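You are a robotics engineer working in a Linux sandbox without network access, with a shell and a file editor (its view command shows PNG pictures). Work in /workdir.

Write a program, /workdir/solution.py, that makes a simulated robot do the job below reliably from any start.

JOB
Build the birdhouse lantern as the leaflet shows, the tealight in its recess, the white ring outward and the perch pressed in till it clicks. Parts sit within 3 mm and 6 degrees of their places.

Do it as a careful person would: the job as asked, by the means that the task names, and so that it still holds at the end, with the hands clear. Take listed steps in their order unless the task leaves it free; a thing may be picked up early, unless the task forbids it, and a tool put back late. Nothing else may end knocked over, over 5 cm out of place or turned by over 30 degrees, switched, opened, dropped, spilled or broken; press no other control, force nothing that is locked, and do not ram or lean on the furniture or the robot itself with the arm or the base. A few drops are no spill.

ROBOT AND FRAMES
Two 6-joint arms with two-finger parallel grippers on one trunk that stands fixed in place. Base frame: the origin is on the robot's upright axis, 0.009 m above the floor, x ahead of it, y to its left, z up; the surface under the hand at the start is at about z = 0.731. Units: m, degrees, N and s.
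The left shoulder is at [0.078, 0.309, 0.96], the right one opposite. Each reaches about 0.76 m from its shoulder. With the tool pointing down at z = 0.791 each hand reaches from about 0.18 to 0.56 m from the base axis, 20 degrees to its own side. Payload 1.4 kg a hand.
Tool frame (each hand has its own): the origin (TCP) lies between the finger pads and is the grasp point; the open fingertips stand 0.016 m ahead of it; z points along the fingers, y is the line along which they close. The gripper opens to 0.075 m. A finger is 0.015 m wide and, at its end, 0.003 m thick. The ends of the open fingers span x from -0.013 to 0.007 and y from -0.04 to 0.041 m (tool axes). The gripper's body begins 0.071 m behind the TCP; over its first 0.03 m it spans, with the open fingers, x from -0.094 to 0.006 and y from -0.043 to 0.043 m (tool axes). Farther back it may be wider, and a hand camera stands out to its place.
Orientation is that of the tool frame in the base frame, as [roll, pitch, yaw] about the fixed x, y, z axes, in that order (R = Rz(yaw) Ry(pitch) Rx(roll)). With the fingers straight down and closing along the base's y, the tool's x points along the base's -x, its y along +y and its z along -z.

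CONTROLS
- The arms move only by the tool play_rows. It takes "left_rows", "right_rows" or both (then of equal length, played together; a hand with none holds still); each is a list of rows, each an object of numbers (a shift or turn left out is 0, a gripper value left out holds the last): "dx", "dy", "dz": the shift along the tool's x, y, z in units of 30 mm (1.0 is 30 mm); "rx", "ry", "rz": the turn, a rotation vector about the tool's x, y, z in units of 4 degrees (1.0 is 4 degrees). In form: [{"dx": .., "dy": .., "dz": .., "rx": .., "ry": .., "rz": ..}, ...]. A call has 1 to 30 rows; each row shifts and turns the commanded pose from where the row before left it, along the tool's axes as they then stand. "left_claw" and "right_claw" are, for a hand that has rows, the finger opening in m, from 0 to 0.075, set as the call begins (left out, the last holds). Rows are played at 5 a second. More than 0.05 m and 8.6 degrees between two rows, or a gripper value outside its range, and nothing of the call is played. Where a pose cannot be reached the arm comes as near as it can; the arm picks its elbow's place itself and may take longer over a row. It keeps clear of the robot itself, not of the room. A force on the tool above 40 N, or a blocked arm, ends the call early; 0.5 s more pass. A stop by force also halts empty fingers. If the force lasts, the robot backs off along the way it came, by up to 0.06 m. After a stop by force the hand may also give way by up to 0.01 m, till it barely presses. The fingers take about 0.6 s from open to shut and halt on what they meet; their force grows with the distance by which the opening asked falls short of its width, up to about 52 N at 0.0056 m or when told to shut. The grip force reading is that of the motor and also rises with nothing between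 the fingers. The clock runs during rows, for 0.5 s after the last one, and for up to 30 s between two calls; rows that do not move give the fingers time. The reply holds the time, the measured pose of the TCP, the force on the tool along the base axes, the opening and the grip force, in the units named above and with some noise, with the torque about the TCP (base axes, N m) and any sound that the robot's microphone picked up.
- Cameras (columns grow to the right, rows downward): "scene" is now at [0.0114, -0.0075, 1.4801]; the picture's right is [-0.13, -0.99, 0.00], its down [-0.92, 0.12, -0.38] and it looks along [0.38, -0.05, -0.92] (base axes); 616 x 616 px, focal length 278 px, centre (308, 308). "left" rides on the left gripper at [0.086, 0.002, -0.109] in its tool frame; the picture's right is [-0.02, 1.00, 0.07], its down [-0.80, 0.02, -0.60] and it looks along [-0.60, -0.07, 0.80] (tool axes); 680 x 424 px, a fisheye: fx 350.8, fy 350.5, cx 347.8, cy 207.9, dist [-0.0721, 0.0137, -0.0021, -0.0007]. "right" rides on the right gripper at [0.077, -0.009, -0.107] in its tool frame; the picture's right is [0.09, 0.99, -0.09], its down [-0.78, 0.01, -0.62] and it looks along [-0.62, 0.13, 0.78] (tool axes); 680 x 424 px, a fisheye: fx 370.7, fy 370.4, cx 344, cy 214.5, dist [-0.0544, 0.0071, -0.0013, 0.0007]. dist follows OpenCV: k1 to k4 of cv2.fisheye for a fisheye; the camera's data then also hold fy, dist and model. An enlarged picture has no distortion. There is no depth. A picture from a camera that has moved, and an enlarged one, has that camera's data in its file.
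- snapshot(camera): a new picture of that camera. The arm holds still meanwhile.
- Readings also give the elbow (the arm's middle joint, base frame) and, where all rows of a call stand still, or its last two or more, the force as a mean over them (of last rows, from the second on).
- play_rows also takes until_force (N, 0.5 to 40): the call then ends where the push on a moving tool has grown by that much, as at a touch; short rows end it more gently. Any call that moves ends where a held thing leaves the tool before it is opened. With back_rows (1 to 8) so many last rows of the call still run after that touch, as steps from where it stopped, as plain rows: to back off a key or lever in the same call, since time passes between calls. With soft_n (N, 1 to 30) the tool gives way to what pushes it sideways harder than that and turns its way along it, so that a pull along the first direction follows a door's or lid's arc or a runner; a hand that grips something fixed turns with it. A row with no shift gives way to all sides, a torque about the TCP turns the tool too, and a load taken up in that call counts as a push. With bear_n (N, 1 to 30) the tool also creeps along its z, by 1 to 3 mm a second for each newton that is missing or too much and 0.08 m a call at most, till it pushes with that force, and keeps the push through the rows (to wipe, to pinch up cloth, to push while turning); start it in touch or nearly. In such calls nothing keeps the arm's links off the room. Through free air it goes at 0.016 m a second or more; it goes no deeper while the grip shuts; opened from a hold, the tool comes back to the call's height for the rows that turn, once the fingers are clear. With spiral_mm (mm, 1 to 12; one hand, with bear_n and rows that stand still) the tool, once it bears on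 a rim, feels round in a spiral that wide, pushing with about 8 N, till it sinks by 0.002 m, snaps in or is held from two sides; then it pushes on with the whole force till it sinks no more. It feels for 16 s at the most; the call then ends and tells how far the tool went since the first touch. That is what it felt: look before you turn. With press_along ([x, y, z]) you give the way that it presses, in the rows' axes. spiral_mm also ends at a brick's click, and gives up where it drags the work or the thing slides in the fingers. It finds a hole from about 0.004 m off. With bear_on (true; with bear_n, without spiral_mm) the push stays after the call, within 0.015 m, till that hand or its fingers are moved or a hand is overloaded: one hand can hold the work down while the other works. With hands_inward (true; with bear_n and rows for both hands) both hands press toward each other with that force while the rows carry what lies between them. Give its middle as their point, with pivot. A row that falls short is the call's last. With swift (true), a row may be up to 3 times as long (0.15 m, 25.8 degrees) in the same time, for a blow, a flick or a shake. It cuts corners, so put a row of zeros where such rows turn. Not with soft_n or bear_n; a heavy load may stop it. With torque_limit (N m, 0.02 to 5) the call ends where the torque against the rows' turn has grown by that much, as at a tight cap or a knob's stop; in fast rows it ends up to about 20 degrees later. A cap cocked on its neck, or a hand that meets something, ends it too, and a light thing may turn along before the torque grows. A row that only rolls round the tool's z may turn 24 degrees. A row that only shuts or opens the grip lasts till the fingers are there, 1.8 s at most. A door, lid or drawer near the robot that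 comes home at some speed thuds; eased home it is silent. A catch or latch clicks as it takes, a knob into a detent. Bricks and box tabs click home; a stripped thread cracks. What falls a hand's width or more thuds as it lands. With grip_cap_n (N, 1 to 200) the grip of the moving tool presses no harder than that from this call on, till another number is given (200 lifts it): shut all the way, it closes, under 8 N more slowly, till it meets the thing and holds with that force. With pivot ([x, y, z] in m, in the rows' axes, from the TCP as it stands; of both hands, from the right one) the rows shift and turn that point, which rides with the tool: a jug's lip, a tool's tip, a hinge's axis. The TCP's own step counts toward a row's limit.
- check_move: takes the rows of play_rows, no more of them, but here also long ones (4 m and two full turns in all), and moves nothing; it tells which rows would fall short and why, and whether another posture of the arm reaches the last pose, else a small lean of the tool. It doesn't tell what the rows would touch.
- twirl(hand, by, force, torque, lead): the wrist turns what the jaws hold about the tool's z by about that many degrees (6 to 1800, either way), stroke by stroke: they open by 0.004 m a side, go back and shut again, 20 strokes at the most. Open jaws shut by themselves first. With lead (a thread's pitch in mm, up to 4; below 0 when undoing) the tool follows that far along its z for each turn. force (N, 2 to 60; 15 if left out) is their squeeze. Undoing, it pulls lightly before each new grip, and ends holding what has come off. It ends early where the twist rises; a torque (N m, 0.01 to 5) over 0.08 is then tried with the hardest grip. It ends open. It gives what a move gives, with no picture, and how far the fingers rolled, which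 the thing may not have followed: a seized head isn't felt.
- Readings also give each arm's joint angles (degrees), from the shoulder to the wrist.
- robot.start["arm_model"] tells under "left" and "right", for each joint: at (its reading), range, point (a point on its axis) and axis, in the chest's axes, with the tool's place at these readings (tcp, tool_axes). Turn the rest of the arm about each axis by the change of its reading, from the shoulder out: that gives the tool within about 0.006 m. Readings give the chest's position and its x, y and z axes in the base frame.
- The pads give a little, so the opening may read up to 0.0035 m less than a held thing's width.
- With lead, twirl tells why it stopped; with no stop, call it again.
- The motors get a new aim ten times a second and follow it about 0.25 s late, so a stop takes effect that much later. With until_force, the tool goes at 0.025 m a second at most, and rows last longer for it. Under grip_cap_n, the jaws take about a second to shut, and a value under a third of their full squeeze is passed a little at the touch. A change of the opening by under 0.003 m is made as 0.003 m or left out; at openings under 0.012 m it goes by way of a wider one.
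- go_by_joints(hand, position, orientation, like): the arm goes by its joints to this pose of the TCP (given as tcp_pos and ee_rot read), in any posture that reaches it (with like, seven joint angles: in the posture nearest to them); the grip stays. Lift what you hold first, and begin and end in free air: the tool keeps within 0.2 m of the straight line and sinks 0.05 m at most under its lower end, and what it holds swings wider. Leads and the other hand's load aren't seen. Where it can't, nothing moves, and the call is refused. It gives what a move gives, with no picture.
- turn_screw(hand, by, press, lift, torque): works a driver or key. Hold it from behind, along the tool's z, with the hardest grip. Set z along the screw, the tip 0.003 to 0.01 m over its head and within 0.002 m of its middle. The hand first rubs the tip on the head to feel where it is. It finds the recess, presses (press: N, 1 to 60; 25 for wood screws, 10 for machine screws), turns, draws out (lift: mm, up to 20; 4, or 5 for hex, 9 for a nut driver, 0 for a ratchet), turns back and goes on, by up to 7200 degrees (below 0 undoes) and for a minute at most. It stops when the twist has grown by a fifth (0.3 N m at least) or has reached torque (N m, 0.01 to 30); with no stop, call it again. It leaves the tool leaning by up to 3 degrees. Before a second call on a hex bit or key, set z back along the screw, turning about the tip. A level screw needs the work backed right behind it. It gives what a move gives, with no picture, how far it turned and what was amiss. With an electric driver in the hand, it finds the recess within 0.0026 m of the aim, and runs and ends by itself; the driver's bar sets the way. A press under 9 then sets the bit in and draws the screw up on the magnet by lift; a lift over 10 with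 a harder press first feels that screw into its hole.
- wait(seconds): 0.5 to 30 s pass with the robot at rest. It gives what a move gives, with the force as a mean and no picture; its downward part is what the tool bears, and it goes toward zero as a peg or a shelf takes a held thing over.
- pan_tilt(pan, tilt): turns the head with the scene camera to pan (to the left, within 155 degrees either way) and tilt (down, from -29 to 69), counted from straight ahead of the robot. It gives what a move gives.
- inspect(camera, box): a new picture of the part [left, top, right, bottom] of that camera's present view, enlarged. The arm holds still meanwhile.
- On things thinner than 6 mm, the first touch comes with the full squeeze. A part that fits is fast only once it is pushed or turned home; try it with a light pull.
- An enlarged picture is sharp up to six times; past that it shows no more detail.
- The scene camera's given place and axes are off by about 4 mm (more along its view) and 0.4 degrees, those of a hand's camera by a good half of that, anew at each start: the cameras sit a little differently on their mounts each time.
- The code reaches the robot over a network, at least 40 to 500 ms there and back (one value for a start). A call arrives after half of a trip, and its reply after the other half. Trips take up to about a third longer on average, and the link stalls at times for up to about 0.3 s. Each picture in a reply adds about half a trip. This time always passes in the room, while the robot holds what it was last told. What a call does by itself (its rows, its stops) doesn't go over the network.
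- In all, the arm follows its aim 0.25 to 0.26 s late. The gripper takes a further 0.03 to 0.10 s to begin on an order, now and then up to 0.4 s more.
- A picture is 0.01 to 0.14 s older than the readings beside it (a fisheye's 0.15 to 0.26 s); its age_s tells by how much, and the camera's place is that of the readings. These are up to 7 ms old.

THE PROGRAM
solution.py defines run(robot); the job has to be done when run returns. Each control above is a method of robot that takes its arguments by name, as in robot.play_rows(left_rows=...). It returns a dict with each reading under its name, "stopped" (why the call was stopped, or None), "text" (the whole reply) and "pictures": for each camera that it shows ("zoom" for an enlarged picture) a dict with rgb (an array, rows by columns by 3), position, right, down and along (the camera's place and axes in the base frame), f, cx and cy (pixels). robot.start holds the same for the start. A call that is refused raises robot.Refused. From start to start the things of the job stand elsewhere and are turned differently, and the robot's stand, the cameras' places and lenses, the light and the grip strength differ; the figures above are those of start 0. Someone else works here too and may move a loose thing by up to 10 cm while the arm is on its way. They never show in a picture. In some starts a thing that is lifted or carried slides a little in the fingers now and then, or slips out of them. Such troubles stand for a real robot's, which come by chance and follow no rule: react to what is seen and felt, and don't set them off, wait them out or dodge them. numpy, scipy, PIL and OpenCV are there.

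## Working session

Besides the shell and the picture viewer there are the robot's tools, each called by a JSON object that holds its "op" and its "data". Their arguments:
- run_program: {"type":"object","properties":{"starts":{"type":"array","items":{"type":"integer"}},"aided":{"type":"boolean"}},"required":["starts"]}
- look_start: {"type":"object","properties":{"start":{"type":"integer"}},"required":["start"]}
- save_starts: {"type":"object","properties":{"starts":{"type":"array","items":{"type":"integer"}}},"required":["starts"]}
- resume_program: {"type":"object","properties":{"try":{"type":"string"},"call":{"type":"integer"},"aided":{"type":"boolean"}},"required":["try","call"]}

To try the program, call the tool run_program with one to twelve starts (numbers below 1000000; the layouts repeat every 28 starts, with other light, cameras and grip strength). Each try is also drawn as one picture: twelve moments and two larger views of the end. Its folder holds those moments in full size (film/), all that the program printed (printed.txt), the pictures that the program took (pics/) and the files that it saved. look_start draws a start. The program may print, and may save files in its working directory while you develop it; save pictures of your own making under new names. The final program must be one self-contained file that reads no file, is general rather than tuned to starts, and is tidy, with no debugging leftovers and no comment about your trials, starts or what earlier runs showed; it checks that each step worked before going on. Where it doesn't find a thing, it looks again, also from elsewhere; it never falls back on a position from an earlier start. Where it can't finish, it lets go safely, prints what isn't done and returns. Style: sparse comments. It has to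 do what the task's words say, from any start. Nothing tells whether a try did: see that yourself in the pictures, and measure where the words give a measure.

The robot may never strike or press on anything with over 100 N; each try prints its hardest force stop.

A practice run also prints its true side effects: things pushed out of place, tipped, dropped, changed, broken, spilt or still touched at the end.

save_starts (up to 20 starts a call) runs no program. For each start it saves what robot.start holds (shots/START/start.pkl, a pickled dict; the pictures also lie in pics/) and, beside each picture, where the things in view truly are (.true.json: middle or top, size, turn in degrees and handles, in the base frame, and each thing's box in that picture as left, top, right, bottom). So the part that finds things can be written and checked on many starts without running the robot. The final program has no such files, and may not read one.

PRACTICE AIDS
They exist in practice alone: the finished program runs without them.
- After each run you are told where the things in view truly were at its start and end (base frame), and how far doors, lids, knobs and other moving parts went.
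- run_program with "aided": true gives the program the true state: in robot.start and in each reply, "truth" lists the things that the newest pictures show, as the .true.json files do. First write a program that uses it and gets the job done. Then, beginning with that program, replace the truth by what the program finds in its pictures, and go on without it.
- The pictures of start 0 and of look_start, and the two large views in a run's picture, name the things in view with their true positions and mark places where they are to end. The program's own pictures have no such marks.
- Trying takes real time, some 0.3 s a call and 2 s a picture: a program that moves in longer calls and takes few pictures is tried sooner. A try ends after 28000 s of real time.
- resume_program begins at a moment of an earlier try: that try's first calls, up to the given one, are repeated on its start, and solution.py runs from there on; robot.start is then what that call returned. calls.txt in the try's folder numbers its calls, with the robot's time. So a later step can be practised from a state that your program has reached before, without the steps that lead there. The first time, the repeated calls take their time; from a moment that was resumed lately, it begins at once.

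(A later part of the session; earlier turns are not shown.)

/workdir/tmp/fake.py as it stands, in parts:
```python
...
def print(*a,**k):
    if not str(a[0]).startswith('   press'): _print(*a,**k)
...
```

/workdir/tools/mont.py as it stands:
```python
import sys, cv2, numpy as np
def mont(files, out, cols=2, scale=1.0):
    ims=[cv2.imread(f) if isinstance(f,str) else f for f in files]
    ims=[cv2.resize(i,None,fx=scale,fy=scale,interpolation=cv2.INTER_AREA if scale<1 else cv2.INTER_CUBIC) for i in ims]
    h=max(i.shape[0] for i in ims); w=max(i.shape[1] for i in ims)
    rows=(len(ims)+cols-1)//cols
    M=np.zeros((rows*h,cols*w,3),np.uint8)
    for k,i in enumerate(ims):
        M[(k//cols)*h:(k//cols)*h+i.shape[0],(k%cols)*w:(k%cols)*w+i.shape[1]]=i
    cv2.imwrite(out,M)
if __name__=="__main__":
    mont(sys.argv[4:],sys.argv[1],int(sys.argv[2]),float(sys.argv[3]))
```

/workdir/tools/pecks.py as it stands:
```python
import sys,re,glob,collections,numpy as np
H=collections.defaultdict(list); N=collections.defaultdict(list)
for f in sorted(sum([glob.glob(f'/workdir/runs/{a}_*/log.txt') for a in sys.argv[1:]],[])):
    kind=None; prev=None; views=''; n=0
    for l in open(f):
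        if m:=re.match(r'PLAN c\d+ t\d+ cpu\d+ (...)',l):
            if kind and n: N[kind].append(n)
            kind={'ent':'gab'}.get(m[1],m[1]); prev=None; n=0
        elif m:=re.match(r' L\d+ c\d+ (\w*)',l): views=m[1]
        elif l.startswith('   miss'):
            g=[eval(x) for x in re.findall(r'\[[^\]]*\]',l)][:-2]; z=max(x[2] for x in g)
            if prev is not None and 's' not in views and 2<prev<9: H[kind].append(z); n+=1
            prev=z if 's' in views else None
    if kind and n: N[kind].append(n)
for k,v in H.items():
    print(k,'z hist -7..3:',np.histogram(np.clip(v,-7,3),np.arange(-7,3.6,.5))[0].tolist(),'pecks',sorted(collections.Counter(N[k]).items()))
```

```bash
cd /workdir && sed -n 300,560p src/i_job.py
```

```text
        """
        part, firm = arm.load, seat.kind == "perch"
        seen = self.site.look([*self.house(), part], self.site.arms, not touching, [] if firm else [part], touching)
        self.aim_for(seat)
        misses = apply(part.T, tips_of(part)) - apply(seat.T, tips_of(part))
        self.site.reckon()
        if max(seen.pop(part, 0), firm) < SEEN or max(seen.values(), default=0) < SEEN:
            raise Trouble(f"the {part.kind} or its place is not where it should be")
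        if not alike(inverse(part.seat), self.hold, 0.013):
            raise Surprise(f"the {part.kind} has slid in the hand")
        return misses

    def peck(self, arm, seat):
        """Lines the held part up with its place and sets it a little way in, again and again till it goes."""
        part, depth, way = arm.load, depth_of(seat), way_out(seat)
        across = 2 * np.array([np.cross(Z, way), Z]) if part.kind == "perch" else seat.T[:3, :2].T
        dip, drift = min(0.007, 0.8 * depth), np.zeros(3)
        for offset in PECKS:
            aside, tips = offset @ across - drift, apply(part.seat, tips_of(part))
            arm.steer(tool_for(part, seat, depth + 0.005), tips)
            self.watch(arm, seat)
            arm.steer(shifted(tool_for(part, seat, depth + 0.0015), aside), tips, 0.0003, 6)
            inside = shifted(tool_for(part, seat, depth - dip), aside)
            for _ in range(2):
                if met := arm.move(inside, 0.0012, until_force=7)["stopped"]:
                    arm.ease(*unit(across))
                    arm.move(shifted(arm.T, -way * 0.002), 0.001)
                misses = self.watch(arm, seat, True)
                sunk = depth - (misses @ way).max()
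                if sunk > 0.4 * dip:
                    return
                if met or sunk < 0.001:
                    break
                inside = shifted(arm.T, way * (sunk - dip))
            drift = np.clip(0.8 * drift + 0.45 * np.cross(way, np.cross(misses.mean(0), way)), -0.002, 0.002)
            arm.move(shifted(arm.T, way * 0.005), 0.003)
        raise Trouble(f"the {part.kind} does not go in")

    def lower(self, arm, seat, slide):
        """Takes the part down into its place in stages, easing it sideways where it binds."""
        part, depth = arm.load, depth_of(seat)
        self.make_way(arm, entry_of(seat), [tool_for(part, seat, height) for height in (0, depth + HOVER)])
        self.travel(arm, tool_for(part, seat, depth + HOVER))
        self.watch(arm, seat)
        self.peck(arm, seat)
        for height in np.arange(depth - 0.02, slide + 0.008, -0.022):
            arm.ease(seat.T[:3, 1])
            arm.move(tool_for(part, seat, height), 0.005, until_force=9)
        for _ in range(5):
            arm.move(tool_for(part, seat, slide - 0.0005), 0.003, until_force=9)
            misses = self.watch(arm, seat, True)
            if misses[:, 2].max() < slide + 0.0025:
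                return misses
            arm.ease(seat.T[:3, 0], seat.T[:3, 1])
        raise Trouble(f"the {part.kind} sticks")

    def centre_roof(self, arm, seat, misses):
        """Nothing guides the roof along its ridge, so it is slid to the middle: by itself, or by the bird in it."""
        for _ in range(5):
            ridge = self.floor.T[:3, 1]
            off = (misses.mean(0) if seat.kind == "roof" else seat.parent.origin - self.floor.origin) @ ridge
            if abs(off) < 0.001:
                break
            arm.steer(shifted(arm.T, Z * max(0.001 - misses[:, 2].min(), 0) - 0.9 * off * ridge), within=0.0003)
            misses = self.watch(arm, seat, True)

    def back_up(self, arm, seat):
        """Sets the arm's shut fingers against the gable wall, right behind the perch. Gives their place on it."""
        (wall,), way = self.site.all_of("gable wall"), way_out(seat)
        cost, T = self.planner.backing(arm, seat, [*self.site.things, arm.other])
        if not np.isfinite(cost):
            raise Trouble("the house can't be held from behind")
        back = Body(inverse(wall.T) @ T, wall)
        arm.grip(0)
        self.travel(arm, shifted(back.T, -way * HOVER))
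        self.watch(arm.other, seat)
        arm.steer(shifted(back.T, -way * 0.0015))
        return back

    def squeeze(self, arm, seat, back):
        """Lets both hands push harder and harder along the perch's line. Tells whether it clicked."""
        arms, ways = (arm, arm.other), np.outer((-1, 1), way_out(seat))
        for step in range(30):
            if step % 3 == 2:
                self.watch(arm, seat, True)
            errors = np.array([gap(arm.T, tool_for(arm.load, seat, 0)), gap(arm.other.T, back.T)])
            errors[:, :3] -= ways * (errors[:, :3] * ways).sum() / 2
            reply = arm.play(*([nudged(a.aim, 0.7 * error + lead_for(a.hand, a.read, 1.8 * way))]
                               for a, error, way in zip(arms, errors, ways)))
            if "click" in reply["text"] or "snap" in reply["text"]:
                return True
            if reply["stopped"] or (arm.force - arm.other.force) @ ways[1] > 2 * MOST_PUSH:
                break
        return False

    def press(self, arm, seat):
        """Pushes the perch home while the other hand backs the house."""
        part, depth, way = arm.load, depth_of(seat), way_out(seat)
        shown = shifted(tool_for(part, seat, depth + HOVER), Z * SHOWN)
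        self.make_way(arm, (shown @ part.seat)[:3, 3], [shown])
        self.travel(arm, shown)
        self.check_hold(arm, self.house())
        self.travel(arm, tool_for(part, seat, depth + HOVER))
        back = self.back_up(arm.other, seat)
        try:
            self.peck(arm, seat)
            clicked = self.squeeze(arm, seat, back)
        finally:
            arm.play(*(nudged(a.aim, np.linspace(0.1, 1, 10)[:, None] * gap(a.aim, a.read)) for a in (arm, arm.other)))
            arm.other.move(shifted(arm.other.T, -way * HOVER))
        if not clicked:
            raise Trouble("the perch did not click")

    def draw_back(self, arm, seat):
        """Takes a held part that is at its place out of it again."""
        if arm.load:
            way, step = way_out(seat), gap(arm.load.T, drawn_out(seat, depth_of(seat) + HOVER))[:3]
            if step @ way > 0 and norm(np.cross(step, way)) < 0.02:
                arm.move(shifted(arm.T, way * (step @ way)), 0.006)

    def put_in(self, arm, seat, slide):
        part = arm.load
        try:
            if part.kind == "perch":
                self.press(arm, seat)
            else:
                misses = self.lower(arm, seat, slide)
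                if part.kind in ("roof", "bird"):
                    self.centre_roof(arm, seat, misses)
        except Trouble:
            self.draw_back(arm, seat)
            raise
        part.lodge(seat.parent, seat.seat, seat.seat)
        arm.grip(arm.opening + SPARE - 0.003)
        arm.move(backed(arm.T, 0.035))
        for again in (False, True):
            if again:
                part.seat = seat.seat
                self.make_way(arm.other, part.middle, [])
            seen = self.site.look(self.house(), self.site.arms, again, [part])
            if part.kind == "perch" or seen.get(part, 0) > SEEN and all(map(sits_in, part.chain[:-1])):
                return
        self.miss(part, f"the {part.kind} did not stay in its place")

    # ---- searching

    def surveys(self, first):
        """The given survey, then those that the hands' cameras make from above the bench."""
        yield first
        for arm in [arm for arm in self.site.arms if not arm.load]:
            for swing in np.array([20, -15, -50]) * SIDE[arm.hand] * DEG:
                with contextlib.suppress(Trouble):
                    self.travel(arm, upright(arm_base(arm.hand), swing) @ pose(X * 0.42, DOWN))
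                    yield from self.site.glance(arm)
            self.park()

    def hunt(self, part, scene):
        """Searches for a lost part, first in the scene camera's survey. What has lain still all along can't be it."""
        found = [(FOUND, None)]
        for survey in self.surveys(scene):
            survey.unchanged = functools.partial(scene.same_as, self.site.first_survey) if part.haunts else None
            for batch in survey.sightings(part):
                found = best_first(found + batch)
                if found[0][0] > SURE:
                    return found[0][1]
        return found[0][1]

    def review(self):
        """Backs off and finds out how things stand."""
        for arm in self.site.arms:
            if not arm.load and arm.squeezing and arm.opening > 0.001:
                arm.grip(arm.opening + 0.012)
        self.park()
        scene = self.site.recheck()
        for part in [part for part in self.site.parts if part.lost]:
            if match := self.hunt(part, scene):
                part.lodge(match.parent, match.seat)
                part.askew, part.signs = match.askew, match.signs
                scene.blockers.append(part)

    # ---- the course of the work

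    def step(self, kind):
        """Does the next thing that gets a part of this kind nearer to its place."""
        if all(part.lost for part in self.loose(kind)):
            raise Trouble(f"the {kind} is not to be found")
        rack = next((part.parent for part in self.loose(kind) if part.parent and not part.held), None)
        burden = functools.partial(self.planner.burden, rack, kind)
        if rack and self.rearrange(rack, burden, ASTRAY_COST if self.drags[rack] else 7):
            return
        if kind == "entrance wall" and not self.front:
            if self.rearrange(self.floor, lambda limit: min(self.rehearse(front, limit) for front in (1, -1)), 24):
                return
            self.front = min((1, -1), key=self.rehearse)
        plan = self.next_plan(kind)
        if self.bring_nearer(plan):
            return
        if not np.isfinite(plan.cost):
            if plan.part.held:
                self.lay_aside(plan.part.parent)
            elif rack and self.make_room(rack, burden):
                return
            raise Trouble(f"there is no way to take the {kind} to its place")
        try:
            arm = self.fetch(plan)
            if plan.seat.parent:
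                self.put_in(arm, plan.seat, plan.slide)
                self.planner.flops.clear()
            else:
                self.set_down(arm, plan.seat)
        except Trouble as trouble:
            if not isinstance(trouble, Surprise):
                self.planner.flops.append(self.hold)
            raise

    def undone(self):
        return [kind for kind in ORDER if not self.floor or self.loose(kind)]

    def build(self):
        self.park()
        self.site.find_kit()
        self.floor = self.site.parts[0]
        for arm in self.site.arms:
            self.site.calibrate(arm)
        setbacks, sure = collections.Counter(), not any(part.lost for part in self.site.parts)
        while self.undone() or not sure:
            try:
                if sure:
                    self.step(self.undone()[0])
                    sure = bool(self.undone())
                else:
                    self.review()
                    sure = True
            except self.mishaps as mishap:
                print("Setback:", mishap)
                setbacks[str(mishap)] += 1
                if setbacks[str(mishap)] > MOST_REPEATS or setbacks.total() > MOST_SETBACKS:
                    raise
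                sure = isinstance(mishap, Surprise)

    def stand_down(self):
        """Empties the hands and takes them clear of the bench."""
        for arm in self.site.arms:
            with contextlib.suppress(*self.mishaps):
                if arm.load:
                    self.lay_aside(arm)
                elif arm.squeezing:
                    arm.grip(arm.opening + 0.012)
        with contextlib.suppress(*self.mishaps):
            self.park()


def run(robot):
    job = Job(robot)
    try:
        job.build()
    except job.mishaps as mishap:
        print("Giving up:", mishap)
    finally:
        job.stand_down()
    print("Not in place: " + ", ".join(job.undone()) if job.undone() else "The lantern is built.")
```

```bash
cd /workdir && cat exp/hook.py; cat exp/t2.py; cat tools/ed.py tools/sum.sh tools/build.sh tools/fake.sh tools/brief.sh
```

```text
# ================================================================ dev hooks
import pickle, time, traceback, copyreg
np.set_printoptions(precision=4, suppress=True, linewidth=200)
def mm(g): return '[%.1f %.1f %.1f | %.1f %.1f %.1f]'%(*(g[:3]*1000),*(g[3:6]/DEG))
def freeze(o,memo):
    if isinstance(o,(Body,Errors,Site,Job,Planner,Clutter,Survey)):
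        if id(o) in memo: return memo[id(o)][0]
        d={'__c':type(o).__name__}; memo[id(o)]=(d,o)
        for k,v in o.__dict__.items():
            if k in('robot','colours','shape','mishaps','unchanged') or k=='tiles' or k=='first_survey' and not memo.get('full'): continue
            d[k]=cv2.imencode('.jpg',v,[1,96,cv2.IMWRITE_JPEG_SAMPLING_FACTOR,cv2.IMWRITE_JPEG_SAMPLING_FACTOR_444] if o.dist is None and (o.f[0]>340 or o.size[0]!=616) else [1,10])[1] if k=='rgb' else freeze(v,memo)
        return d
    if isinstance(o,(list,tuple)): return type(o)(freeze(v,memo) for v in o)
    if isinstance(o,dict): return {'__d':freeze(list(o.items()),memo)}
    return o
def thaw(d,memo,robot=None):
    if isinstance(d,dict) and '__c' in d:
        if id(d) in memo: return memo[id(d)]
        o=memo[id(d)]=object.__new__(globals()[d['__c']])
        for k,v in d.items():
            if k!='__c': setattr(o,k,thaw(v,memo,robot))
        if isinstance(o,View): View.__init__(o,cv2.imdecode(o.rgb,1),o.seat,o.f,o.centre,o.dist,o.parent)
        if isinstance(o,Part): o.__dict__={**Part(o.kind,o.seat).__dict__,**o.__dict__}
        if isinstance(o,(Arm,Site)): o.robot=robot
        if isinstance(o,Site): o.__dict__.setdefault('clutter',[])
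        if isinstance(o,Job): o.mishaps=(Trouble,)
        return o
    if isinstance(d,(list,tuple)): return type(d)(thaw(v,memo,robot) for v in d)
    if isinstance(d,dict): return dict(thaw(d['__d'],memo,robot))
    return d
LOG={'n':0,'calls':0,'t0':time.time(),'job':None}
def wrap_method(cls,name,before=None,after=None):
    old=getattr(cls,name)
    def new(self,*a,**k):
        c=before(self,*a,**k) if before else None
        r=old(self,*a,**k)
        if after: after(self,r,c,*a,**k)
        return r
    setattr(cls,name,new)
def short(p): return p.kind[:3]+('R' if 'rack' in p.kind else '')+('*' if isinstance(p.parent,Arm) else '')
def hooks():
    import builtins; f=open('log.txt','w'); globals()['print']=lambda *a,**k: builtins.print(*a,**{**k,'file':f,'flush':True})
    def sb(s,*a,**k):
        LOG['n']+=1; pickle.dump(freeze((LOG['job'],a),{}),open('look%03d.pkl'%LOG['n'],'wb')); return [x.T for x in s.arms],{p:p.seat for p in s.parts}
    def sa(s,r,c,views,parts,unsure,*a):
        print(' L%d c%d'%(LOG['n'],LOG['calls']),''.join(v.chain[-1].hand[0] if v.parent else 's' for v in views),' '.join('%s%.0f'%(short(p),q*100) for p,q in r.items()),
              *[x.hand[0]+mm(gap(T,x.T)) for x,T in zip(s.arms,c[0]) if norm(gap(T,x.T)[:3])>.0015],*[short(p)+mm(gap(c[1][p],p.seat)) for p in parts if p in c[1] and (p in unsure or norm(gap(c[1][p],p.seat)[:3])>.0012)])
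    wrap_method(Site,'study',sb,sa)
    wrap_method(Site,'register',None,lambda s,r,c,v,*a:r or print('  view dropped',v.chain[-1].hand if v.parent else 'scene'))
    def pa(s,p,c,*a):
        G=p.grasps.T[p.holds]; pit=lambda T:round(np.degrees(np.arctan2(-T[2,0],-T[2,2])))
        print('PLAN c%d t%.0f cpu%.0f'%(LOG['calls'],time.time()-LOG['t0'],time.process_time()),p.part.kind,'%.1f'%p.cost,p.arm.hand,(p.grasps.contacts[p.holds]*1000).round().tolist(),'pitch',pit(p.part.T@G[0]),pit(p.seat.T@G[-1]),'skew','%d/%d'%tuple(np.round(p.skew/DEG)),'slide',p.slide,(p.seat.seat[:2,3]*1000).round(),'' if p.seat.parent else 'RELAY')
    for name in ('step','review','press'): wrap_method(Job,name,lambda s,*a:pickle.dump(freeze((s,a),{'full':1}),open('job%03d.pkl'%LOG['calls'],'wb')))
    wrap_method(Job,'fetch',lambda s,p:pa(s,p,0))
    wrap_method(Job,'drag',lambda s,arm,root,T,shift:(print('DRAG c%d'%LOG['calls'],root.kind,arm.hand,(shift*1000).round()[:2]),root.T)[1],lambda s,r,c,arm,root,*a:print('dragged',mm(gap(c,root.T))))
    def ha(s,m,c,part,scene): print('HUNT c%d'%LOG['calls'],part.kind,*LOG.pop('sight',[]),*((m.parent and m.parent.kind,(m.middle*1000).round(),'lean %.0f'%(lean_of(m.T)/DEG),'askew'*m.askew) if m else ['NONE']),'%.0fs'%(time.process_time()-c))
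    wrap_method(Job,'hunt',lambda *a:time.process_time(),ha)
    def sightings(s,part,old=Survey.sightings):
        LOG.setdefault('sight',[]).append('/')
        for b in old(s,part): LOG['sight'].append('%.0f'%(100*max([q for q,_ in b],default=0))); yield b
    Survey.sightings=sightings
    wrap_method(Job,'lay_aside',lambda s,a:print('ASIDE c%d'%LOG['calls'],a.load.kind))
    xy=lambda g:'(%.0f %.0f %.0f)'%(*g[:2]*1000,g[5]/DEG)
    wrap_method(Job,'shove',lambda s,p:(print('SHOVE c%d'%LOG['calls'],p.seat.kind,p.part.kind[:3],p.arm.hand[0],'%.1f'%p.cost,xy(gap(s.site.first_places[p.part.chain[-1]].T,p.seat.T))),p.part.chain[-1])[1],lambda s,_,r,p:print('shoved',xy(gap(s.site.first_places[r].T,r.T))))
    def wa(s,r,c,arm,seat,*a,**k):
        part=arm.load; way=way_out(seat); F=np.column_stack([np.cross(Z, way), Z, way]) if part.kind == "perch" else seat.T[:3, :3]
        miss=r
        print('   miss',*(((miss-way*depth_of(seat))@F)*1000).round(1).tolist(),(gap(seat.T, part.T)[3:]@F/DEG).round(1).tolist(),(arm.force@F).round().astype(int).tolist())
    wrap_method(Job,'watch',None,wa)
    wrap_method(Arm,'grip',None,lambda s,r,c,o,*a:o==0 and print('  grip c%d %.1f mm %.1f N'%(LOG['calls'],s.opening*1000,r[s.hand+'_grasp_force'])))
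    wrap_method(Job,'__init__',lambda s,*a:LOG.update(job=s))
class Spy:
    def __init__(self,robot): self.r=robot; self.start=robot.start; self.Refused=robot.Refused
    def __getattr__(self,n):
        def call(**k):
            r=getattr(self.r,n)(**k); LOG['calls']+=1
            if n=='play_rows': LOG.setdefault('trace',{})[LOG['calls']]={**{k:v for k,v in r.items() if k not in('pictures','text')},**{a.hand+'_aim':a.aim for a in LOG['job'].site.arms}}
            odd=[l for l in r['text'].split('\n') if not l.startswith(('time','left_','right_','chest','head','left joints','right joints')) and l.strip()] if n=='play_rows' else []
            if r['stopped'] or odd: print('  !c%d'%LOG['calls'],' '.join(odd).replace('approached as far as the arm can','')[:260])
            return r
        return call
def resumed(robot,path):
    o=thaw(pickle.load(open('/workdir/runs/'+path,'rb')),{},Spy(robot)); job=o[0] if isinstance(o,tuple) else o; LOG['job']=job
    for a in job.site.arms: a.note(robot.start)
    return job
def dump_end(job): pickle.dump(LOG.get('trace'),open('trace.pkl','wb')); pickle.dump(freeze(job,{'full':1}),open('end.pkl','wb')); print('END calls',LOG['calls'],'scale %.3f level %.4f'%(job.site.scale,job.site.level))
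def oops():
    import sys; e=sys.exc_info()[1]; print('TROUBLE',e) if isinstance(e,Trouble) else print(traceback.format_exc()[-500:])
def run(robot):
    hooks(); job=Job(Spy(robot)); job.mishaps=(Trouble,); globals().update(MOST_SETBACKS=9,MOST_REPEATS=2)
    try: job.build()
    except Exception: oops()
    try: job.stand_down()
    except Exception: oops()
    print('UNDONE',job.undone()); dump_end(job)

def trial(job,a,seat,style):
    p=a.load; tips=apply(p.seat,tips_of(p)); depth=depth_of(seat)
    def left(): return (apply(p.T,tips_of(p))-apply(seat.T,tips_of(p))).mean(0)*1000-Z*depth*1000
    a.steer(tool_for(p,seat,depth+0.005),tips); job.watch(a,seat)
    if style==0:
        a.steer(tool_for(p,seat,depth+0.0015),tips,0.0003,6); b=left()
        a.move(tool_for(p,seat,depth-0.007),0.0012,until_force=7)
    else:
        T=tool_for(p,seat,depth+0.003); leads=[]
        for k in range(3):
            leads.append(gap(a.read,a.aim)); A=nudged(a.setting(T),np.mean(leads,0)); a.play([A,A])
        leads.append(gap(a.read,a.aim)); A=nudged(a.setting(T),np.mean(leads,0)); b=left()
        k=np.arange(28); r=(0,0,0.0015,0.003)[style]*np.sin(k*0.9)*np.clip((k-4)/12,0,1)*(k<24)
        z=-np.interp(k,[0,3,23,27],[0.0005,0.0025,0.006,0.01])
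        a.play(shifted(A,np.c_[r*np.cos(k*0.33),r*np.sin(k*0.33),z]),until_force=10)
    e=left(); print('T',style,b.round(1),e.round(1)); a.move(shifted(a.T,Z*(0.004-e[2]/1000)),0.004)
def run(robot):
    hooks(); job=resumed(robot,'035_start8/look050.pkl'); LOG['calls']=280; a,b=job.site.arms
    try:
        seat=job.free_seats('post')[0][0]; job.watch(a,seat,True)
        for k in range(32): trial(job,a,seat,k%4)
    except Exception: oops()
    dump_end(job)
def sub(path, old, new):
    path='/workdir/'+path if not path.startswith('/') else path
    s=open(path).read(); assert s.count(old)==1, (path, old[:80], s.count(old)); open(path,'w').write(s.replace(old,new))

def cut(path,a,b,new):
    s=open('/workdir/'+path).read(); assert s.count(a)==1,(a,s.count(a)); i=s.index(a); j=s.index(b,i); open('/workdir/'+path,'w').write(s[:i]+new+s[j:])
J='src/i_job.py'; P='src/h_plan.py'; S='src/g_site.py'; F='src/f_find.py'; R='src/e_robot.py'
#!/bin/bash
# sum.sh <start|folder>... : only plans, setbacks, stops
for s in "$@"; do d=$(ls -d /workdir/runs/*_start$s /workdir/runs/$s 2>/dev/null | tail -1); echo "== $(basename $d)"
python3 - $d/log.txt <<'PY'
import sys,re
out=[];L=0;reach=0
for l in open(sys.argv[1]):
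    l=l.rstrip()
    if m:=re.match(r' L(\d+)',l): L=int(m[1])
    elif m:=re.match(r'PLAN c(\d+) t\d+ cpu\d+ (...).*? ([\d.]+) (l|r)\w+ (\[\[.*\]\]) pitch (\S+) (\S+) skew (\S+) slide (\S+)',l):
        out.append('|L%d %s%s %s%s%s'%(L+1,m[2],m[3],m[4],'>'*m[5].count('], ['),(' sk'+m[8] if m[8]!='0/0' else '')+'_'*('RELAY' in l)))
    elif 'out of reach :' in l:
        j=re.search(r'joint (\d)',l); t='J'+(j[1] if j else '?')
        if out[-1]!=t: out.append(t)
    elif l.startswith('  !'):
        t=re.sub(r'stopped in row \d+ \(\w+ hand\): the force on the tool changed by.*got','',l).strip()
        if len(t)>7: out.append(t[:90])
    elif l.startswith(('   miss','   press','  grip','  view','front')): pass
    else: out.append(('@L%d '%L if l.startswith(('Setback','TROUBLE')) else '')+l.strip()[:110])
print(' '.join(out))
PY
done
#!/bin/bash
# usage: build.sh files...  -> solution.py
cd /workdir; cat "$@" > solution.py; python3 -m py_compile solution.py && wc -l solution.py
#!/bin/bash
cd /workdir; python3 tmp/fake.py $(seq 0 13) "$@" > tmp/o1 2>&1 & python3 tmp/fake.py $(seq 14 27) "$@" > tmp/o2 2>&1; wait; cat tmp/o1 tmp/o2
sed -E 's/ [tplegrb]( [tplegrb])* / /g; s/ sl[12]\)/)/g; s/ [a-z]{2}:[lr]>*[12]\.[0-9]\([^)]*\)//g'
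```

```bash
cd /workdir && python3 - <<'E'
import pickle,glob
f=sorted(glob.glob('shots/*/start.pkl'))[0]
s=pickle.load(open(f,'rb'))
m=s['arm_model']['left']
for k,v in m.items():
    print(k, v if k!='joints' else '')
    if k=='joints':
        for j in v: print(j)
E
grep -h "out of reach" runs/041_*/log.txt | cut -c1-330 | head -20; grep -l "out of reach" runs/0[34]*/log.txt
```

```text
at [-25.58, 5.37, 0.0, 94.23, 80.23, 90.43, -25.38]
range [[-148.0, 173.0], [-88.0, 118.0], [0.0, 0.0], [2.0, 175.0], [-88.0, 88.0], [2.0, 178.0], [-118.0, 118.0]]
point [[0.06, 0.3, -0.0409], [0.0781, 0.3086, 0.0], [0.0781, 0.3086, 0.0], [0.1003, 0.3193, 0.2628], [0.3273, 0.4279, 0.2811], [0.3631, 0.4451, 0.2072], [0.3274, 0.4283, 0.1718]]
axis [[0.0, 0.0, -1.0], [-0.4317, 0.902, 0.0], [0.0, 0.0, 0.0], [-0.4317, 0.902, 0.0], [-0.4317, 0.902, 0.0], [0.902, 0.4317, 0.0029], [0.0006, -0.0081, 1.0]]
slides [False, False, False, False, False, False, False]
tcp [0.2833, 0.4292, 0.0409]
tool_axes [[-1.0, -0.0034, 0.0006], [-0.0034, 1.0, 0.0081], [-0.0006, 0.0081, -1.0]]
  !c512 right hand out of reach, : row 1 (row 1: joint 4 at its end (1 is at the shoulder); short by 0.007 m and 3.0 degrees)
  !c514 right hand out of reach, : row 1 (row 1: joint 4 at its end (1 is at the shoulder); short by 0.009 m and 2.0 degrees)
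  !c515 right hand out of reach, : row 1 (row 1: joint 4 at its end (1 is at the shoulder); short by 0.007 m and 2.0 degrees)
  !c516 right hand out of reach, : row 1 (row 1: joint 4 at its end (1 is at the shoulder); short by 0.007 m and 2.0 degrees)
  !c33 left hand out of reach, : row 12 (row 12: joint 4 at its end (1 is at the shoulder); short by 0.029 m and 4.0 degrees)
  !c36 left hand out of reach, : row 2 (row 2: joint 4 at its end (1 is at the shoulder); short by 0.01 m and 1.0 degrees)
  !c39 left hand out of reach, : row 4 (row 4: joint 4 at its end (1 is at the shoulder); short by 0.039 m and 5.0 degrees)
  !c44 right hand out of reach, : row 12 (row 12: joint 4 at its end (1 is at the shoulder); short by 0.01 m and 1.0 degrees)
  !c47 right hand out of reach, : row 3 (row 3: joint 4 at its end (1 is at the shoulder); short by 0.025 m and 3.0 degrees)
  !c50 right hand out of reach, : row 5 (row 5: joint 4 at its end (1 is at the shoulder); short by 0.01 m and 1.0 degrees)
  !c406 left hand out of reach, : row 1 (row 1: joint 4 at its end (1 is at the shoulder); short by 0.007 m and 2.0 degrees)
  !c408 left hand out of reach, : row 1 (row 1: joint 4 at its end (1 is at the shoulder); short by 0.007 m and 1.0 degrees)
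  !c409 left hand out of reach, : row 1 (row 1: joint 4 at its end (1 is at the shoulder); short by 0.014 m and 3.0 degrees)
  !c410 left hand out of reach, : row 1 (row 1: joint 4 at its end (1 is at the shoulder); short by 0.013 m and 2.0 degrees)
runs/034_start19/log.txt
runs/035_start14/log.txt
runs/035_start4/log.txt
runs/038_start22/log.txt
runs/038_start26/log.txt
runs/039_start12/log.txt
runs/039_start16/log.txt
runs/040_start11/log.txt
runs/041_start20/log.txt
runs/041_start25/log.txt
runs/041_start3/log.txt
```

```bash
cd /workdir && cat tools/dev.py tools/tr.py; grep -n -B6 -A6 "out of reach" runs/041_start3/log.txt | cut -c1-250 | head -50
```

```text
import os
os.environ['OPENBLAS_NUM_THREADS']='1'
import sys,glob,pickle,json,os,time
sys.path.insert(0,'/workdir/tools')
from mont import mont
for _f in sorted(glob.glob('/workdir/src/*.py')): exec(compile(open(_f).read(),_f,'exec'))
np.set_printoptions(precision=4,suppress=True,linewidth=200)
def tool_of(r,h):
    return pose(r[h+'_tcp_pos'],Rotation.from_euler('xyz',r[h+'_ee_rot'],degrees=True).as_matrix())
def loadpic(path):
    d=json.load(open(path.replace('.png','.json'))); d['rgb']=cv2.imread(path)[:,:,::-1].copy(); return d
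def rectify(view,T,xr,yr,ppm=5,scale=1.0,grid=10):
    "plane z=0 of T; ranges in nominal mm"
    xs=np.arange(xr[0],xr[1],1/ppm); ys=np.arange(yr[1],yr[0],-1/ppm)
    A,B=np.meshgrid(xs,ys); P=np.stack([A,B,0*A],-1)*scale/1000
    uv=view.project(P@T[:3,:3].T+T[:3,3]).astype('f4')
    im=cv2.remap(view.rgb[:,:,::-1].copy(),uv,None,cv2.INTER_CUBIC); ov=im.copy()
    if grid:
        for x in range(int(np.ceil(xr[0]/grid))*grid,int(xr[1]),grid):
            u=int((x-xr[0])*ppm); cv2.line(ov,(u,0),(u,9999),(255,0,0),1); cv2.putText(ov,str(x),(u+1,12),0,0.4,(255,0,0),1); cv2.putText(im,str(x),(u+1,12),0,0.4,(255,0,0),1)
        for y in range(int(np.ceil(yr[0]/grid))*grid,int(yr[1]),grid):
            v=int((yr[1]-y)*ppm); cv2.line(ov,(0,v),(9999,v),(255,0,0),1); cv2.putText(ov,str(y),(1,v-2),0,0.4,(255,0,0),1); cv2.putText(im,str(y),(1,v-2),0,0.4,(255,0,0),1)
    return cv2.addWeighted(im,0.7,ov,0.3,0)
def overlay(view,parts,blockers=(),zoom=2,crop=False,pad=20,size=None,col=(255,0,255)):
    im=view.rgb[:,:,::-1]; lo=np.zeros(2,int)
    if crop:
        uv=view.project(np.concatenate([p.corners for p in (parts if crop is True else crop)]))
        lo=np.clip(uv.min(0)-pad,0,view.size-8).astype(int); hi=np.maximum(np.clip(uv.max(0)+pad,0,view.size).astype(int),lo+8); im=im[lo[1]:hi[1],lo[0]:hi[0]]
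    if size: zoom=size/max(im.shape[:2])
    im=cv2.resize(np.ascontiguousarray(im),None,fx=zoom,fy=zoom,interpolation=cv2.INTER_CUBIC)
    for p in parts:
        t=Track(view,p,list(parts)+list(blockers))
        if not len(t.edges): continue
        uv,half,n=t.image_edges()
        for a,h in zip(uv,half):
            q=[tuple(int(v) for v in np.round(((a+sg*0.5*h-lo+0.5)*zoom-0.5)*16)) for sg in (1,-1)]
            cv2.line(im,q[0],q[1],col,1,cv2.LINE_AA,4)
    return im
def mm(g): return '[%5.1f %5.1f %5.1f mm %5.2f %5.2f %5.2f d]'%(*(g[:3]*1000),*(g[3:6]/DEG))

def truth_parts(s):
    T=json.load(open(f'/workdir/shots/{s%28}/pics/000_scene.true.json'))['things']
    g=lambda n:[t for t in T if t['name']==n]
    f=g('birdhouse floor')[0]; sc=(f['size'][0]/0.150+f['size'][1]/0.134)/2; z0=f['foot_top_z'][0]
    P={}
    def add(key,shape,c,z,yaw,off=(0,0,0)): P[key]=Part(shape,upright([c[0],c[1],z0+z*sc],yaw*DEG)@pose(np.array(off)*sc),sc)
    add('floor','floor',f['centre'],0,f['yaw'])
    ps=g('corner post'); c=np.array([p['centre'] for p in ps]); d=(c[2]+c[3]-c[0]-c[1])
    add('post rack','post rack',c.mean(0),0,np.arctan2(d[1],d[0])/DEG,(0.05,0,0))
    for i,p in enumerate(ps): add(f'post {i}','post',p['centre'],0.016,p['yaw']+180)
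    ws=g('low wall')+g('gable wall')+g('entrance wall')
    add('wall rack','wall rack',np.mean([w['centre'] for w in ws],0),0,ws[-1]['yaw'],(0,0.0015,0))
    for k,w in zip(('low wall 0','low wall 1','gable wall','entrance wall'),ws): add(k,w['name'],w['centre'],0.005,w['yaw'],(0,0.003*(w['tilt']>92),0))
    t=g('roof')[0]; add('roof','roof',t['centre'],0,t['yaw'])
    t=g('wooden bird')[0]; add('bird','bird',t['centre'],0,t['yaw'],(0.0047,0,0))
    t=g('battery tealight')[0]; add('tealight','tealight',t['centre'],0,0)
    t=g('perch')[0]; add('perch','perch',t['centre'],0.007,t['yaw']+90,(0.0165,0,0))
    return P,sc,z0

def shapefit(make,free,items,iters=(2,1.5,1,.7,.5,.3,.3),minsup=0.4,par=None):
    "make(**par)->{kind:Shape}; items: (list of (view,part,blockers), doubts)"
    import inspect
    par={**{k:float(p.default) for k,p in inspect.signature(make).parameters.items()},**(par or {})}; free=free.split() if free else list(par); n=len(free); p0=dict(par)
    homes=[{b:b.seat for b in D} for _,D in items]
    for sp in iters:
        base=make(**par); dE={k:[] for k in base}
        for k in free:
            for eps in (0.01,-0.01,0.002):
                alt=make(**{**par,k:par[k]+eps})
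                if all(alt[j].edges.shape==base[j].edges.shape and abs(alt[j].edges[:,0]-base[j].edges[:,0]).max()<3e-4 for j in base): break
            else: print('bad',k); alt=base
            for j in base: dE[j].append((alt[j].edges[:,0]-base[j].edges[:,0])/eps)
        key={j:{e.tobytes():i for i,e in enumerate(base[j].edges)} for j in base}
        H=np.eye(n)/2.**2; g=H@np.array([p0[k]-par[k] for k in free]); sups=[]
        for (L,D),hm in zip(items,homes):
            for v,p,b in L: p.shape=base.get(p.kind,p.shape)
            ts=[t for v,p,b in L if len((t:=Track(v,p,[p,*b])).edges)]
            if not ts: sups.append(0); continue
            fit(ts,D,(sp,),hm); sups.append(np.mean([t.support for t in ts]))
            if sups[-1]<minsup: continue
            J=[];A=[]
            for t in ts:
                J.append(np.hstack([t.rates(b) for b in D])); a=np.zeros((len(t.edges),n))
                if t.part.kind in base:
                    idx=[key[t.part.kind][e.tobytes()] for e in t.edges]; f=lambda P:(t.view.project(t.part.place(P))*t.normal).sum(1)
                    for k in range(n): a[:,k]=(f(t.edges[:,0]+dE[t.part.kind][k][idx]*0.01)-f(t.edges[:,0]))/0.01
                A.append(a)
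            J=np.vstack(J);A=np.vstack(A); miss,w=np.hstack([t.misses() for t in ts])
            Hb=np.linalg.inv(block_diag(*D.values()))+J.T@(J*w[:,None]); C=A.T@(J*w[:,None])
            H+=A.T@(A*w[:,None])-C@np.linalg.solve(Hb,C.T); g+=A.T@(w*miss)
        x=np.linalg.solve(H,g)
        for k,name in enumerate(free): par[name]+=np.clip(x[k],-2,2)
    sd=np.sqrt(np.diag(np.linalg.inv(H)))
    print(' '.join('%s=%.2f(%.2f)'%(k,par[k],sd[i]) for i,k in enumerate(free)),np.round(sups,2))
    return par,sups
exec(open('/workdir/exp/hook.py').read())
def rundir(r): return sorted(glob.glob('/workdir/runs/'+(r if 'start' in r else '*_start'+r)))[-1]
def load_look(r,n): return thaw(pickle.load(open(rundir(r)+'/look%03d.pkl'%int(n),'rb')),{})
def load_survey(f,level=None):
    f=rundir(f.replace('runs/','')); s=int(f.split('start')[1]); P,sc,z0=truth_parts(s)
    if os.path.exists(f+'/data.pkl'):
        d=pickle.load(open(f+'/data.pkl','rb')); ps=[d['scene']]+d['tiles']
    else: ps=[loadpic(p) for p in sorted(glob.glob(f+'/pics/*.png'))[3:10]]
    w,*tiles=[View.of(p) for p in ps]; L=[]
    S=Survey(overhead([w,*tiles]),tiles,level or z0,[Part('plate',np.eye(4))]); S.wide=w
    return S,L,P,sc,s
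def look_items(run,ns,kinds,joint=False,least=0.15):
    "items for shapefit from saved looks"
    items=[]
    for n in ns:
        job,(views,parts,unsure,*more)=load_look(run,n); s=job.site; s.study(views,parts,unsure,*more); B=[*s.things,*s.arms]
        if joint:
            for v in views: v.ride(None)
            items.append(([(v,p,B) for v in views for p in parts],{**{v:v.doubt([3,3,3,1,1,1]) for v in views},**{p:leeway(p) for p in parts}})); continue
        for v in views:
            for t in s.tracks(v,[p for p in parts if p.kind in kinds]):
                if t.extent>least:
                    w=View(v.rgb,v.T,v.f,v.centre,v.dist); items.append(([(w,t.part,B)],{w:w.doubt([3,3,3,.4,.4,.4],t.part.T)}))
    return items
"tr.py run hand from to: readings per call"
exec(open('/workdir/tools/dev.py').read())
tr=pickle.load(open(rundir(sys.argv[1])+'/trace.pkl','rb')); h={'l':'left','r':'right'}[sys.argv[2]]
for c in range(int(sys.argv[3]),int(sys.argv[4])+1):
    if c in tr:
        r=tr[c]; T=tool_of(r,h); g=gap(T,r[h+'_aim'])
        print(c,'%.1f %.1f %.1f'%tuple(T[:3,3]*1000),'lead %.1f %.1f %.1f|%.1f %.1f %.1f'%(*g[:3]*1000,*g[3:]/DEG),'F %.0f %.0f %.0f'%tuple(r[h+'_wrist_force']),'w %.1f %.0fN'%(r[h+'_grip_width']*1000,r[h+'_grasp_force']))
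128-   miss [0.3, 0.3, -4.8] [0.3, 0.5, -4.6] [0.2, -0.1, 0.1] [-1, 0, 1]
129- L70 c396 lr flo84 low78 low78 pos95 pos97 pos98 pos97 tea65 ent*91 l[1.0 1.2 0.7 | 0.2 -0.1 0.3] ent*[0.2 0.3 -0.2 | -0.3 0.2 -0.0]
130-   miss [1.1, -1.5, -79.8] [1.1, -1.1, -79.6] [-0.2, 0.0, -0.0] [0, -1, 1]
131- L71 c400 lr flo89 ent94 low75 low78 pos96 pos92 pos97 pos97 tea69 ent[0.6 -0.7 0.3 | -0.0 0.1 0.0]
132-PLAN c400 t1073 cpu255 gable wall 1.8 left [[-16.0, 0.0, 99.0]] pitch 30 30 skew 0/-3 slide 0 [ 0. 42.] 
133- L72 c405 sl walR83 gab85 l[-3.0 -2.0 -1.9 | 0.0 0.6 -0.2] gab[0.3 0.5 0.2 | 8.5 -0.1 0.3]
134:  !c406 left hand out of reach, : row 1 (row 1: joint 4 at its end (1 is at the shoulder); short by 0.007 m and 2.0 degrees)
135- L73 c407 l gab66
136:  !c408 left hand out of reach, : row 1 (row 1: joint 4 at its end (1 is at the shoulder); short by 0.007 m and 1.0 degrees)
137:  !c409 left hand out of reach, : row 1 (row 1: joint 4 at its end (1 is at the shoulder); short by 0.014 m and 3.0 degrees)
138:  !c410 left hand out of reach, : row 1 (row 1: joint 4 at its end (1 is at the shoulder); short by 0.013 m and 2.0 degrees)
139-  grip c411 0.0 mm 39.8 N
140-Setback: the fingers missed the gable wall
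141-HUNT c420 gable wall / 87 wall rack [527.  49. 806.] lean 6  0s
142-PLAN c420 t1100 cpu259 gable wall 3.8 left [[16.0, 0.0, 99.0]] pitch 20 20 skew 0/-12 slide 0 [ 0. 42.] 
143- L74 c425 sl walR81 gab73 gab[-0.1 -0.2 -0.1 | -0.1 -0.0 -0.3]
144- L75 c427 l gab67 l[0.3 1.5 1.0 | 0.5 -0.2 0.0]
```

```bash
cd /workdir && tools/sum.sh 18 25; python3 tools/pecks.py 041; python3 tools/pecks.py 040; cat tmp/fake.py
```

```text
== 041_start18
|L1 tea0.2 r |L11 pos0.0 r |L21 pos0.1 r |L29 pos0.1 r |L37 pos0.2 r SHOVE c234 wall rack gab r 8.4 (-36 0 -21) shoved (-34 -1 -21) SHOVE c262 wall rack gab r 3.9 (-36 0 -21) shoved (-27 -4 -22) SHOVE c291 wall rack gab r 2.7 (-36 0 -0) shoved (-35 -2 -1) |L51 low5.4 r SHOVE c360 roof roo l 0.0 (-45 78 -25) shoved (-43 78 -24) SHOVE c386 wall rack gab r 3.8 (-78 45 -45) shoved (-76 46 -45) |L63 low6.4 l> @L62 Setback: the entrance wall faces another way |L63 low6.4 l> |L75 ent6.4 l> @L80 Setback: the entrance wall faces another way |L81 ent4.5 r> @L110 Setback: the entrance wall does not go in |L111 ent1.7 l |L128 gab0.2 l |L152 per2.8 r !c1067 heard: snap |L161 roo6.5 l> |L172 bir1.1 l UNDONE [] END calls 1181 scale 1.028 level 0.7324
== 041_start25
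|L1 tea0.2 r @L1 Setback: the tealight is not where it was !c33 left hand out of reach, : row 12 (row 12: joint 4 at its end (1 is at the shoulder);  !c36 left hand out of reach, : row 2 (row 2: joint 4 at its end (1 is at the shoulder); sh !c39 left hand out of reach, : row 4 (row 4: joint 4 at its end (1 is at the shoulder); sh !c44 right hand out of reach, : row 12 (row 12: joint 4 at its end (1 is at the shoulder); !c47 right hand out of reach, : row 3 (row 3: joint 4 at its end (1 is at the shoulder); s !c50 right hand out of reach, : row 5 (row 5: joint 4 at its end (1 is at the shoulder); s HUNT c52 tealight / 9 64 65 37 28 40 27 / 0 26 34 39 / 0 25 42 40 47 43 33 / 0 32 36 38 36 / 0 30 31 40 43 44  @L1 Setback: there is no way to take the tealight to its place @L1 Setback: there is no way to take the tealight to its place @L1 Setback: there is no way to take the tealight to its place @L1 TROUBLE there is no way to take the tealight to its place UNDONE ['tealight', 'post', 'low wall', 'entrance wall', 'gable wall', 'perch', 'roof', 'bird'] END calls 72 scale 1.064 level 0.7400
tea z hist -7..3: [0, 0, 0, 0, 1, 0, 2, 1, 0, 1, 0, 1, 2, 0, 0, 0, 0, 0, 0, 0, 0] pecks [(1, 3), (2, 1), (3, 1)]
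pos z hist -7..3: [2, 1, 1, 2, 5, 6, 1, 0, 1, 1, 1, 0, 1, 3, 1, 3, 0, 0, 0, 0, 0] pecks [(1, 14), (2, 3), (3, 3)]
low z hist -7..3: [2, 2, 2, 1, 2, 0, 1, 0, 0, 0, 0, 1, 0, 0, 0, 3, 2, 0, 0, 0, 0] pecks [(1, 7), (2, 1), (3, 1), (4, 1)]
gab z hist -7..3: [0, 0, 2, 2, 2, 0, 1, 1, 1, 1, 1, 2, 0, 1, 1, 3, 1, 4, 1, 3, 9] pecks [(1, 6), (3, 2), (5, 1), (9, 1), (10, 1)]
per z hist -7..3: [0, 0, 0, 1, 2, 0, 0, 0, 1, 0, 1, 0, 1, 0, 0, 0, 0, 0, 0, 0, 0] pecks [(1, 4), (2, 1)]
roo z hist -7..3: [0, 0, 2, 2, 0, 0, 0, 1, 0, 0, 0, 0, 0, 0, 0, 0, 0, 0, 0, 0, 0] pecks [(1, 5)]
bir z hist -7..3: [0, 0, 1, 3, 0, 1, 0, 0, 0, 0, 0, 0, 0, 0, 0, 0, 0, 0, 0, 0, 0] pecks [(1, 5)]
tea z hist -7..3: [0, 0, 0, 0, 0, 2, 1, 3, 0, 0, 2, 1, 1, 2, 2, 0, 0, 0, 0, 0, 0] pecks [(1, 3), (2, 1), (3, 1), (6, 1)]
pos z hist -7..3: [2, 2, 3, 4, 5, 4, 1, 1, 1, 2, 1, 1, 0, 2, 6, 10, 3, 1, 1, 0, 0] pecks [(1, 14), (2, 3), (3, 2), (4, 1), (6, 2), (8, 1)]
low z hist -7..3: [2, 0, 1, 1, 4, 2, 1, 0, 0, 3, 2, 0, 0, 0, 1, 9, 3, 0, 1, 4, 1] pecks [(1, 11), (12, 2)]
gab z hist -7..3: [3, 2, 3, 1, 2, 1, 0, 0, 0, 2, 2, 1, 0, 0, 0, 0, 0, 0, 0, 0, 1] pecks [(1, 9), (2, 2), (5, 1)]
per z hist -7..3: [0, 0, 0, 3, 1, 1, 1, 0, 0, 0, 0, 0, 0, 0, 3, 0, 0, 0, 0, 0, 0] pecks [(1, 5), (2, 2)]
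roo z hist -7..3: [3, 0, 1, 0, 0, 0, 2, 0, 0, 0, 0, 0, 0, 0, 0, 0, 0, 0, 0, 0, 0] pecks [(1, 6)]
bir z hist -7..3: [2, 0, 0, 0, 1, 0, 1, 1, 0, 1, 1, 1, 0, 0, 1, 1, 1, 0, 0, 0, 0] pecks [(1, 2), (2, 2), (5, 1)]
"kinematic stand-in: fake.py [starts] [from=kind]"
exec(open('/workdir/tools/dev.py').read())
OUT=[]; W={'w':0}
class Fake:
    Refused=ZeroDivisionError
    def __init__(s,n):
        s.start=pickle.load(open(f'/workdir/shots/{n}/start.pkl','rb')); s.T={h:tool_of(s.start,h) for h in HANDS}; s.o={h:.075 for h in HANDS}; s.t=0
    def play_rows(s,**k):
        r={'stopped':None,'text':'heard: snap'}
        for h in HANDS:
            for row in k.get(h+'_rows',()):
                v=np.array(list(row.values())); assert norm(v[:3])*.03<=.05 and norm(v[3:])*4<=8.6,v
                s.T[h]=s.T[h]@pose(v[:3]*.03,turn(v[3:]*4*DEG)); s.t+=.2
                if joint_room(h,s.T[h])<-2*DEG and OUT[-1:]!=['LIMIT']: OUT.append('LIMIT')
            if h+'_claw' in k: s.o[h]=k[h+'_claw'] or (W['w'] or (s.o[h] if W['job'].site.arms[HANDS.index(h)].load else 0))
            r|={h+'_tcp_pos':s.T[h][:3,3],h+'_ee_rot':Rotation.from_matrix(s.T[h][:3,:3]).as_euler('xyz',degrees=True),h+'_grip_width':s.o[h],h+'_wrist_force':[0,0,0],h+'_wrist_torque':[0,0,0]}
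        return r
def make_job(s):
    job=W['job']=Job(Fake(s)); P,sc,z0=truth_parts(s); site=job.site; site.parts=list(P.values()); site.scale=sc; site.level=z0; job.floor=P['floor']
    for k,p in P.items():
        if p.kind=='post': p.ride(P['post rack'])
        if p.kind in WALLS: p.ride(P['wall rack'])
    f=f'/workdir/tmp/leaf{s}.pkl'
    if not os.path.exists(f): pickle.dump([(l.seat,l.scale) for l in find_leaflets(site.head,z0)],open(f,'wb'))
    site.leaflets=[Part('leaflet',*a) for a in pickle.load(open(f,'rb'))]
    if os.path.exists(f:=f'/workdir/tmp/clut{s}.pkl'): site.clutter=[object.__new__(Clutter)]; site.clutter[0].__dict__=pickle.load(open(f,'rb'))
    site.first_places={p:p.at(p.T) for p in site.parts if not p.parent}
    return job
def text(p):
    G=p.grasps.T[p.holds]; pit=lambda T:round(np.degrees(np.arctan2(-T[2,0],-T[2,2])))
    return '%s:%s%s%.1f(%d,%d%s%s)'%(p.part.kind[:2],p.arm.hand[0],'>'*len(p.meetings)+'_'*(not p.seat.parent),p.cost,pit(p.part.T@G[0]),pit(p.seat.T@G[-1]),(' sk%d/%d'%tuple(np.round(p.skew/DEG)) if p.skew.any() else '')+' EDGE'*int(p.part.kind in WALLS and p.grasps.widths[p.holds].max()>.01),' sl%d'%(p.slide*1000) if p.slide else '')
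Site.look=lambda s,parts,*a,**k:{p:1.0 for p in parts}
def pre(s,arm,part,grasps,k,*a): W['w']=grasps.widths[k]
wrap_method(Job,'clasp',pre,lambda *a:W.update(w=0))
wrap_method(Job,'fetch',lambda s,p:OUT.append(text(p) if p.cost>1.5 or 'all' in sys.argv else p.part.kind[0]))
Site.recheck=lambda *a:None
wrap_method(Job,'drag',lambda s,arm,root,T,shift:OUT.append('DRAG(%s %d %d)'%(root.kind[:3],*(shift[:2]*1000))))
wrap_method(Job,'shove',lambda s,p:OUT.append('SHOVE(%s by %s %s%.1f: %.0f %.0f %.0f)'%(p.seat.kind[:4],p.part.kind[:3],p.arm.hand[0],p.cost,*((g:=gap(s.site.first_places[p.part.chain[-1]].T,p.seat.T))[:2]*1000),g[5]/DEG)))
SAFE=[]
wrap_method(Planner,'safety',None,lambda s,r,*a:SAFE.append(r))
wrap_method(Planner,'route',lambda *a:SAFE.clear(),lambda s,r,c,arm,T:max(SAFE)<0 and OUT.append('tight%s%.0f'%(arm.hand[0],max(SAFE)*1000)))
_print=print
def print(*a,**k):
    if not str(a[0]).startswith('   press'): _print(*a,**k)
def teleport(job,kind):
    if kind=='entrance wall' and not job.front: job.front=min((1,-1),key=job.rehearse)
    part=([p for p in job.loose(kind) if isinstance(p.parent,Arm)] or job.loose(kind))[0]; seat=job.free_seats(kind)[0][0]
    part.parent,part.seat,part.home=seat.parent,seat.seat,seat.seat
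    for a in job.site.arms: a.load=None
def reset(job):
    for a in job.site.arms:
        a.aim=job.site.robot.T[a.hand]=tool_at(a.hand, np.array([82 * SIDE[a.hand], -20, 18, -20, 0, 0]) * DEG); a.note(job.site.robot.play_rows())
if __name__=='__main__':
  only=[a for a in sys.argv[1:] if not a.isdigit() and a!='all']
  for s in [int(a) for a in sys.argv[1:] if a.isdigit()] or range(28):
    job=make_job(s); OUT.clear(); t=time.time(); reset(job)
    while job.undone() and len(OUT)<40:
        kind=job.undone()[0]
        if only and kind[:3] not in only: teleport(job,kind); continue
        try: job.step(kind)
        except Trouble as e:
            OUT.append('<<%s>>'%str(e).upper()); teleport(job,kind); reset(job); job.planner.flops.clear()
    print(s,*OUT,*['ASTRAY' for r in job.site.parts if 'rack' in r.kind and job.planner.burden(r,0,0)],'%.0fs'%(time.time()-t),flush=True)
```

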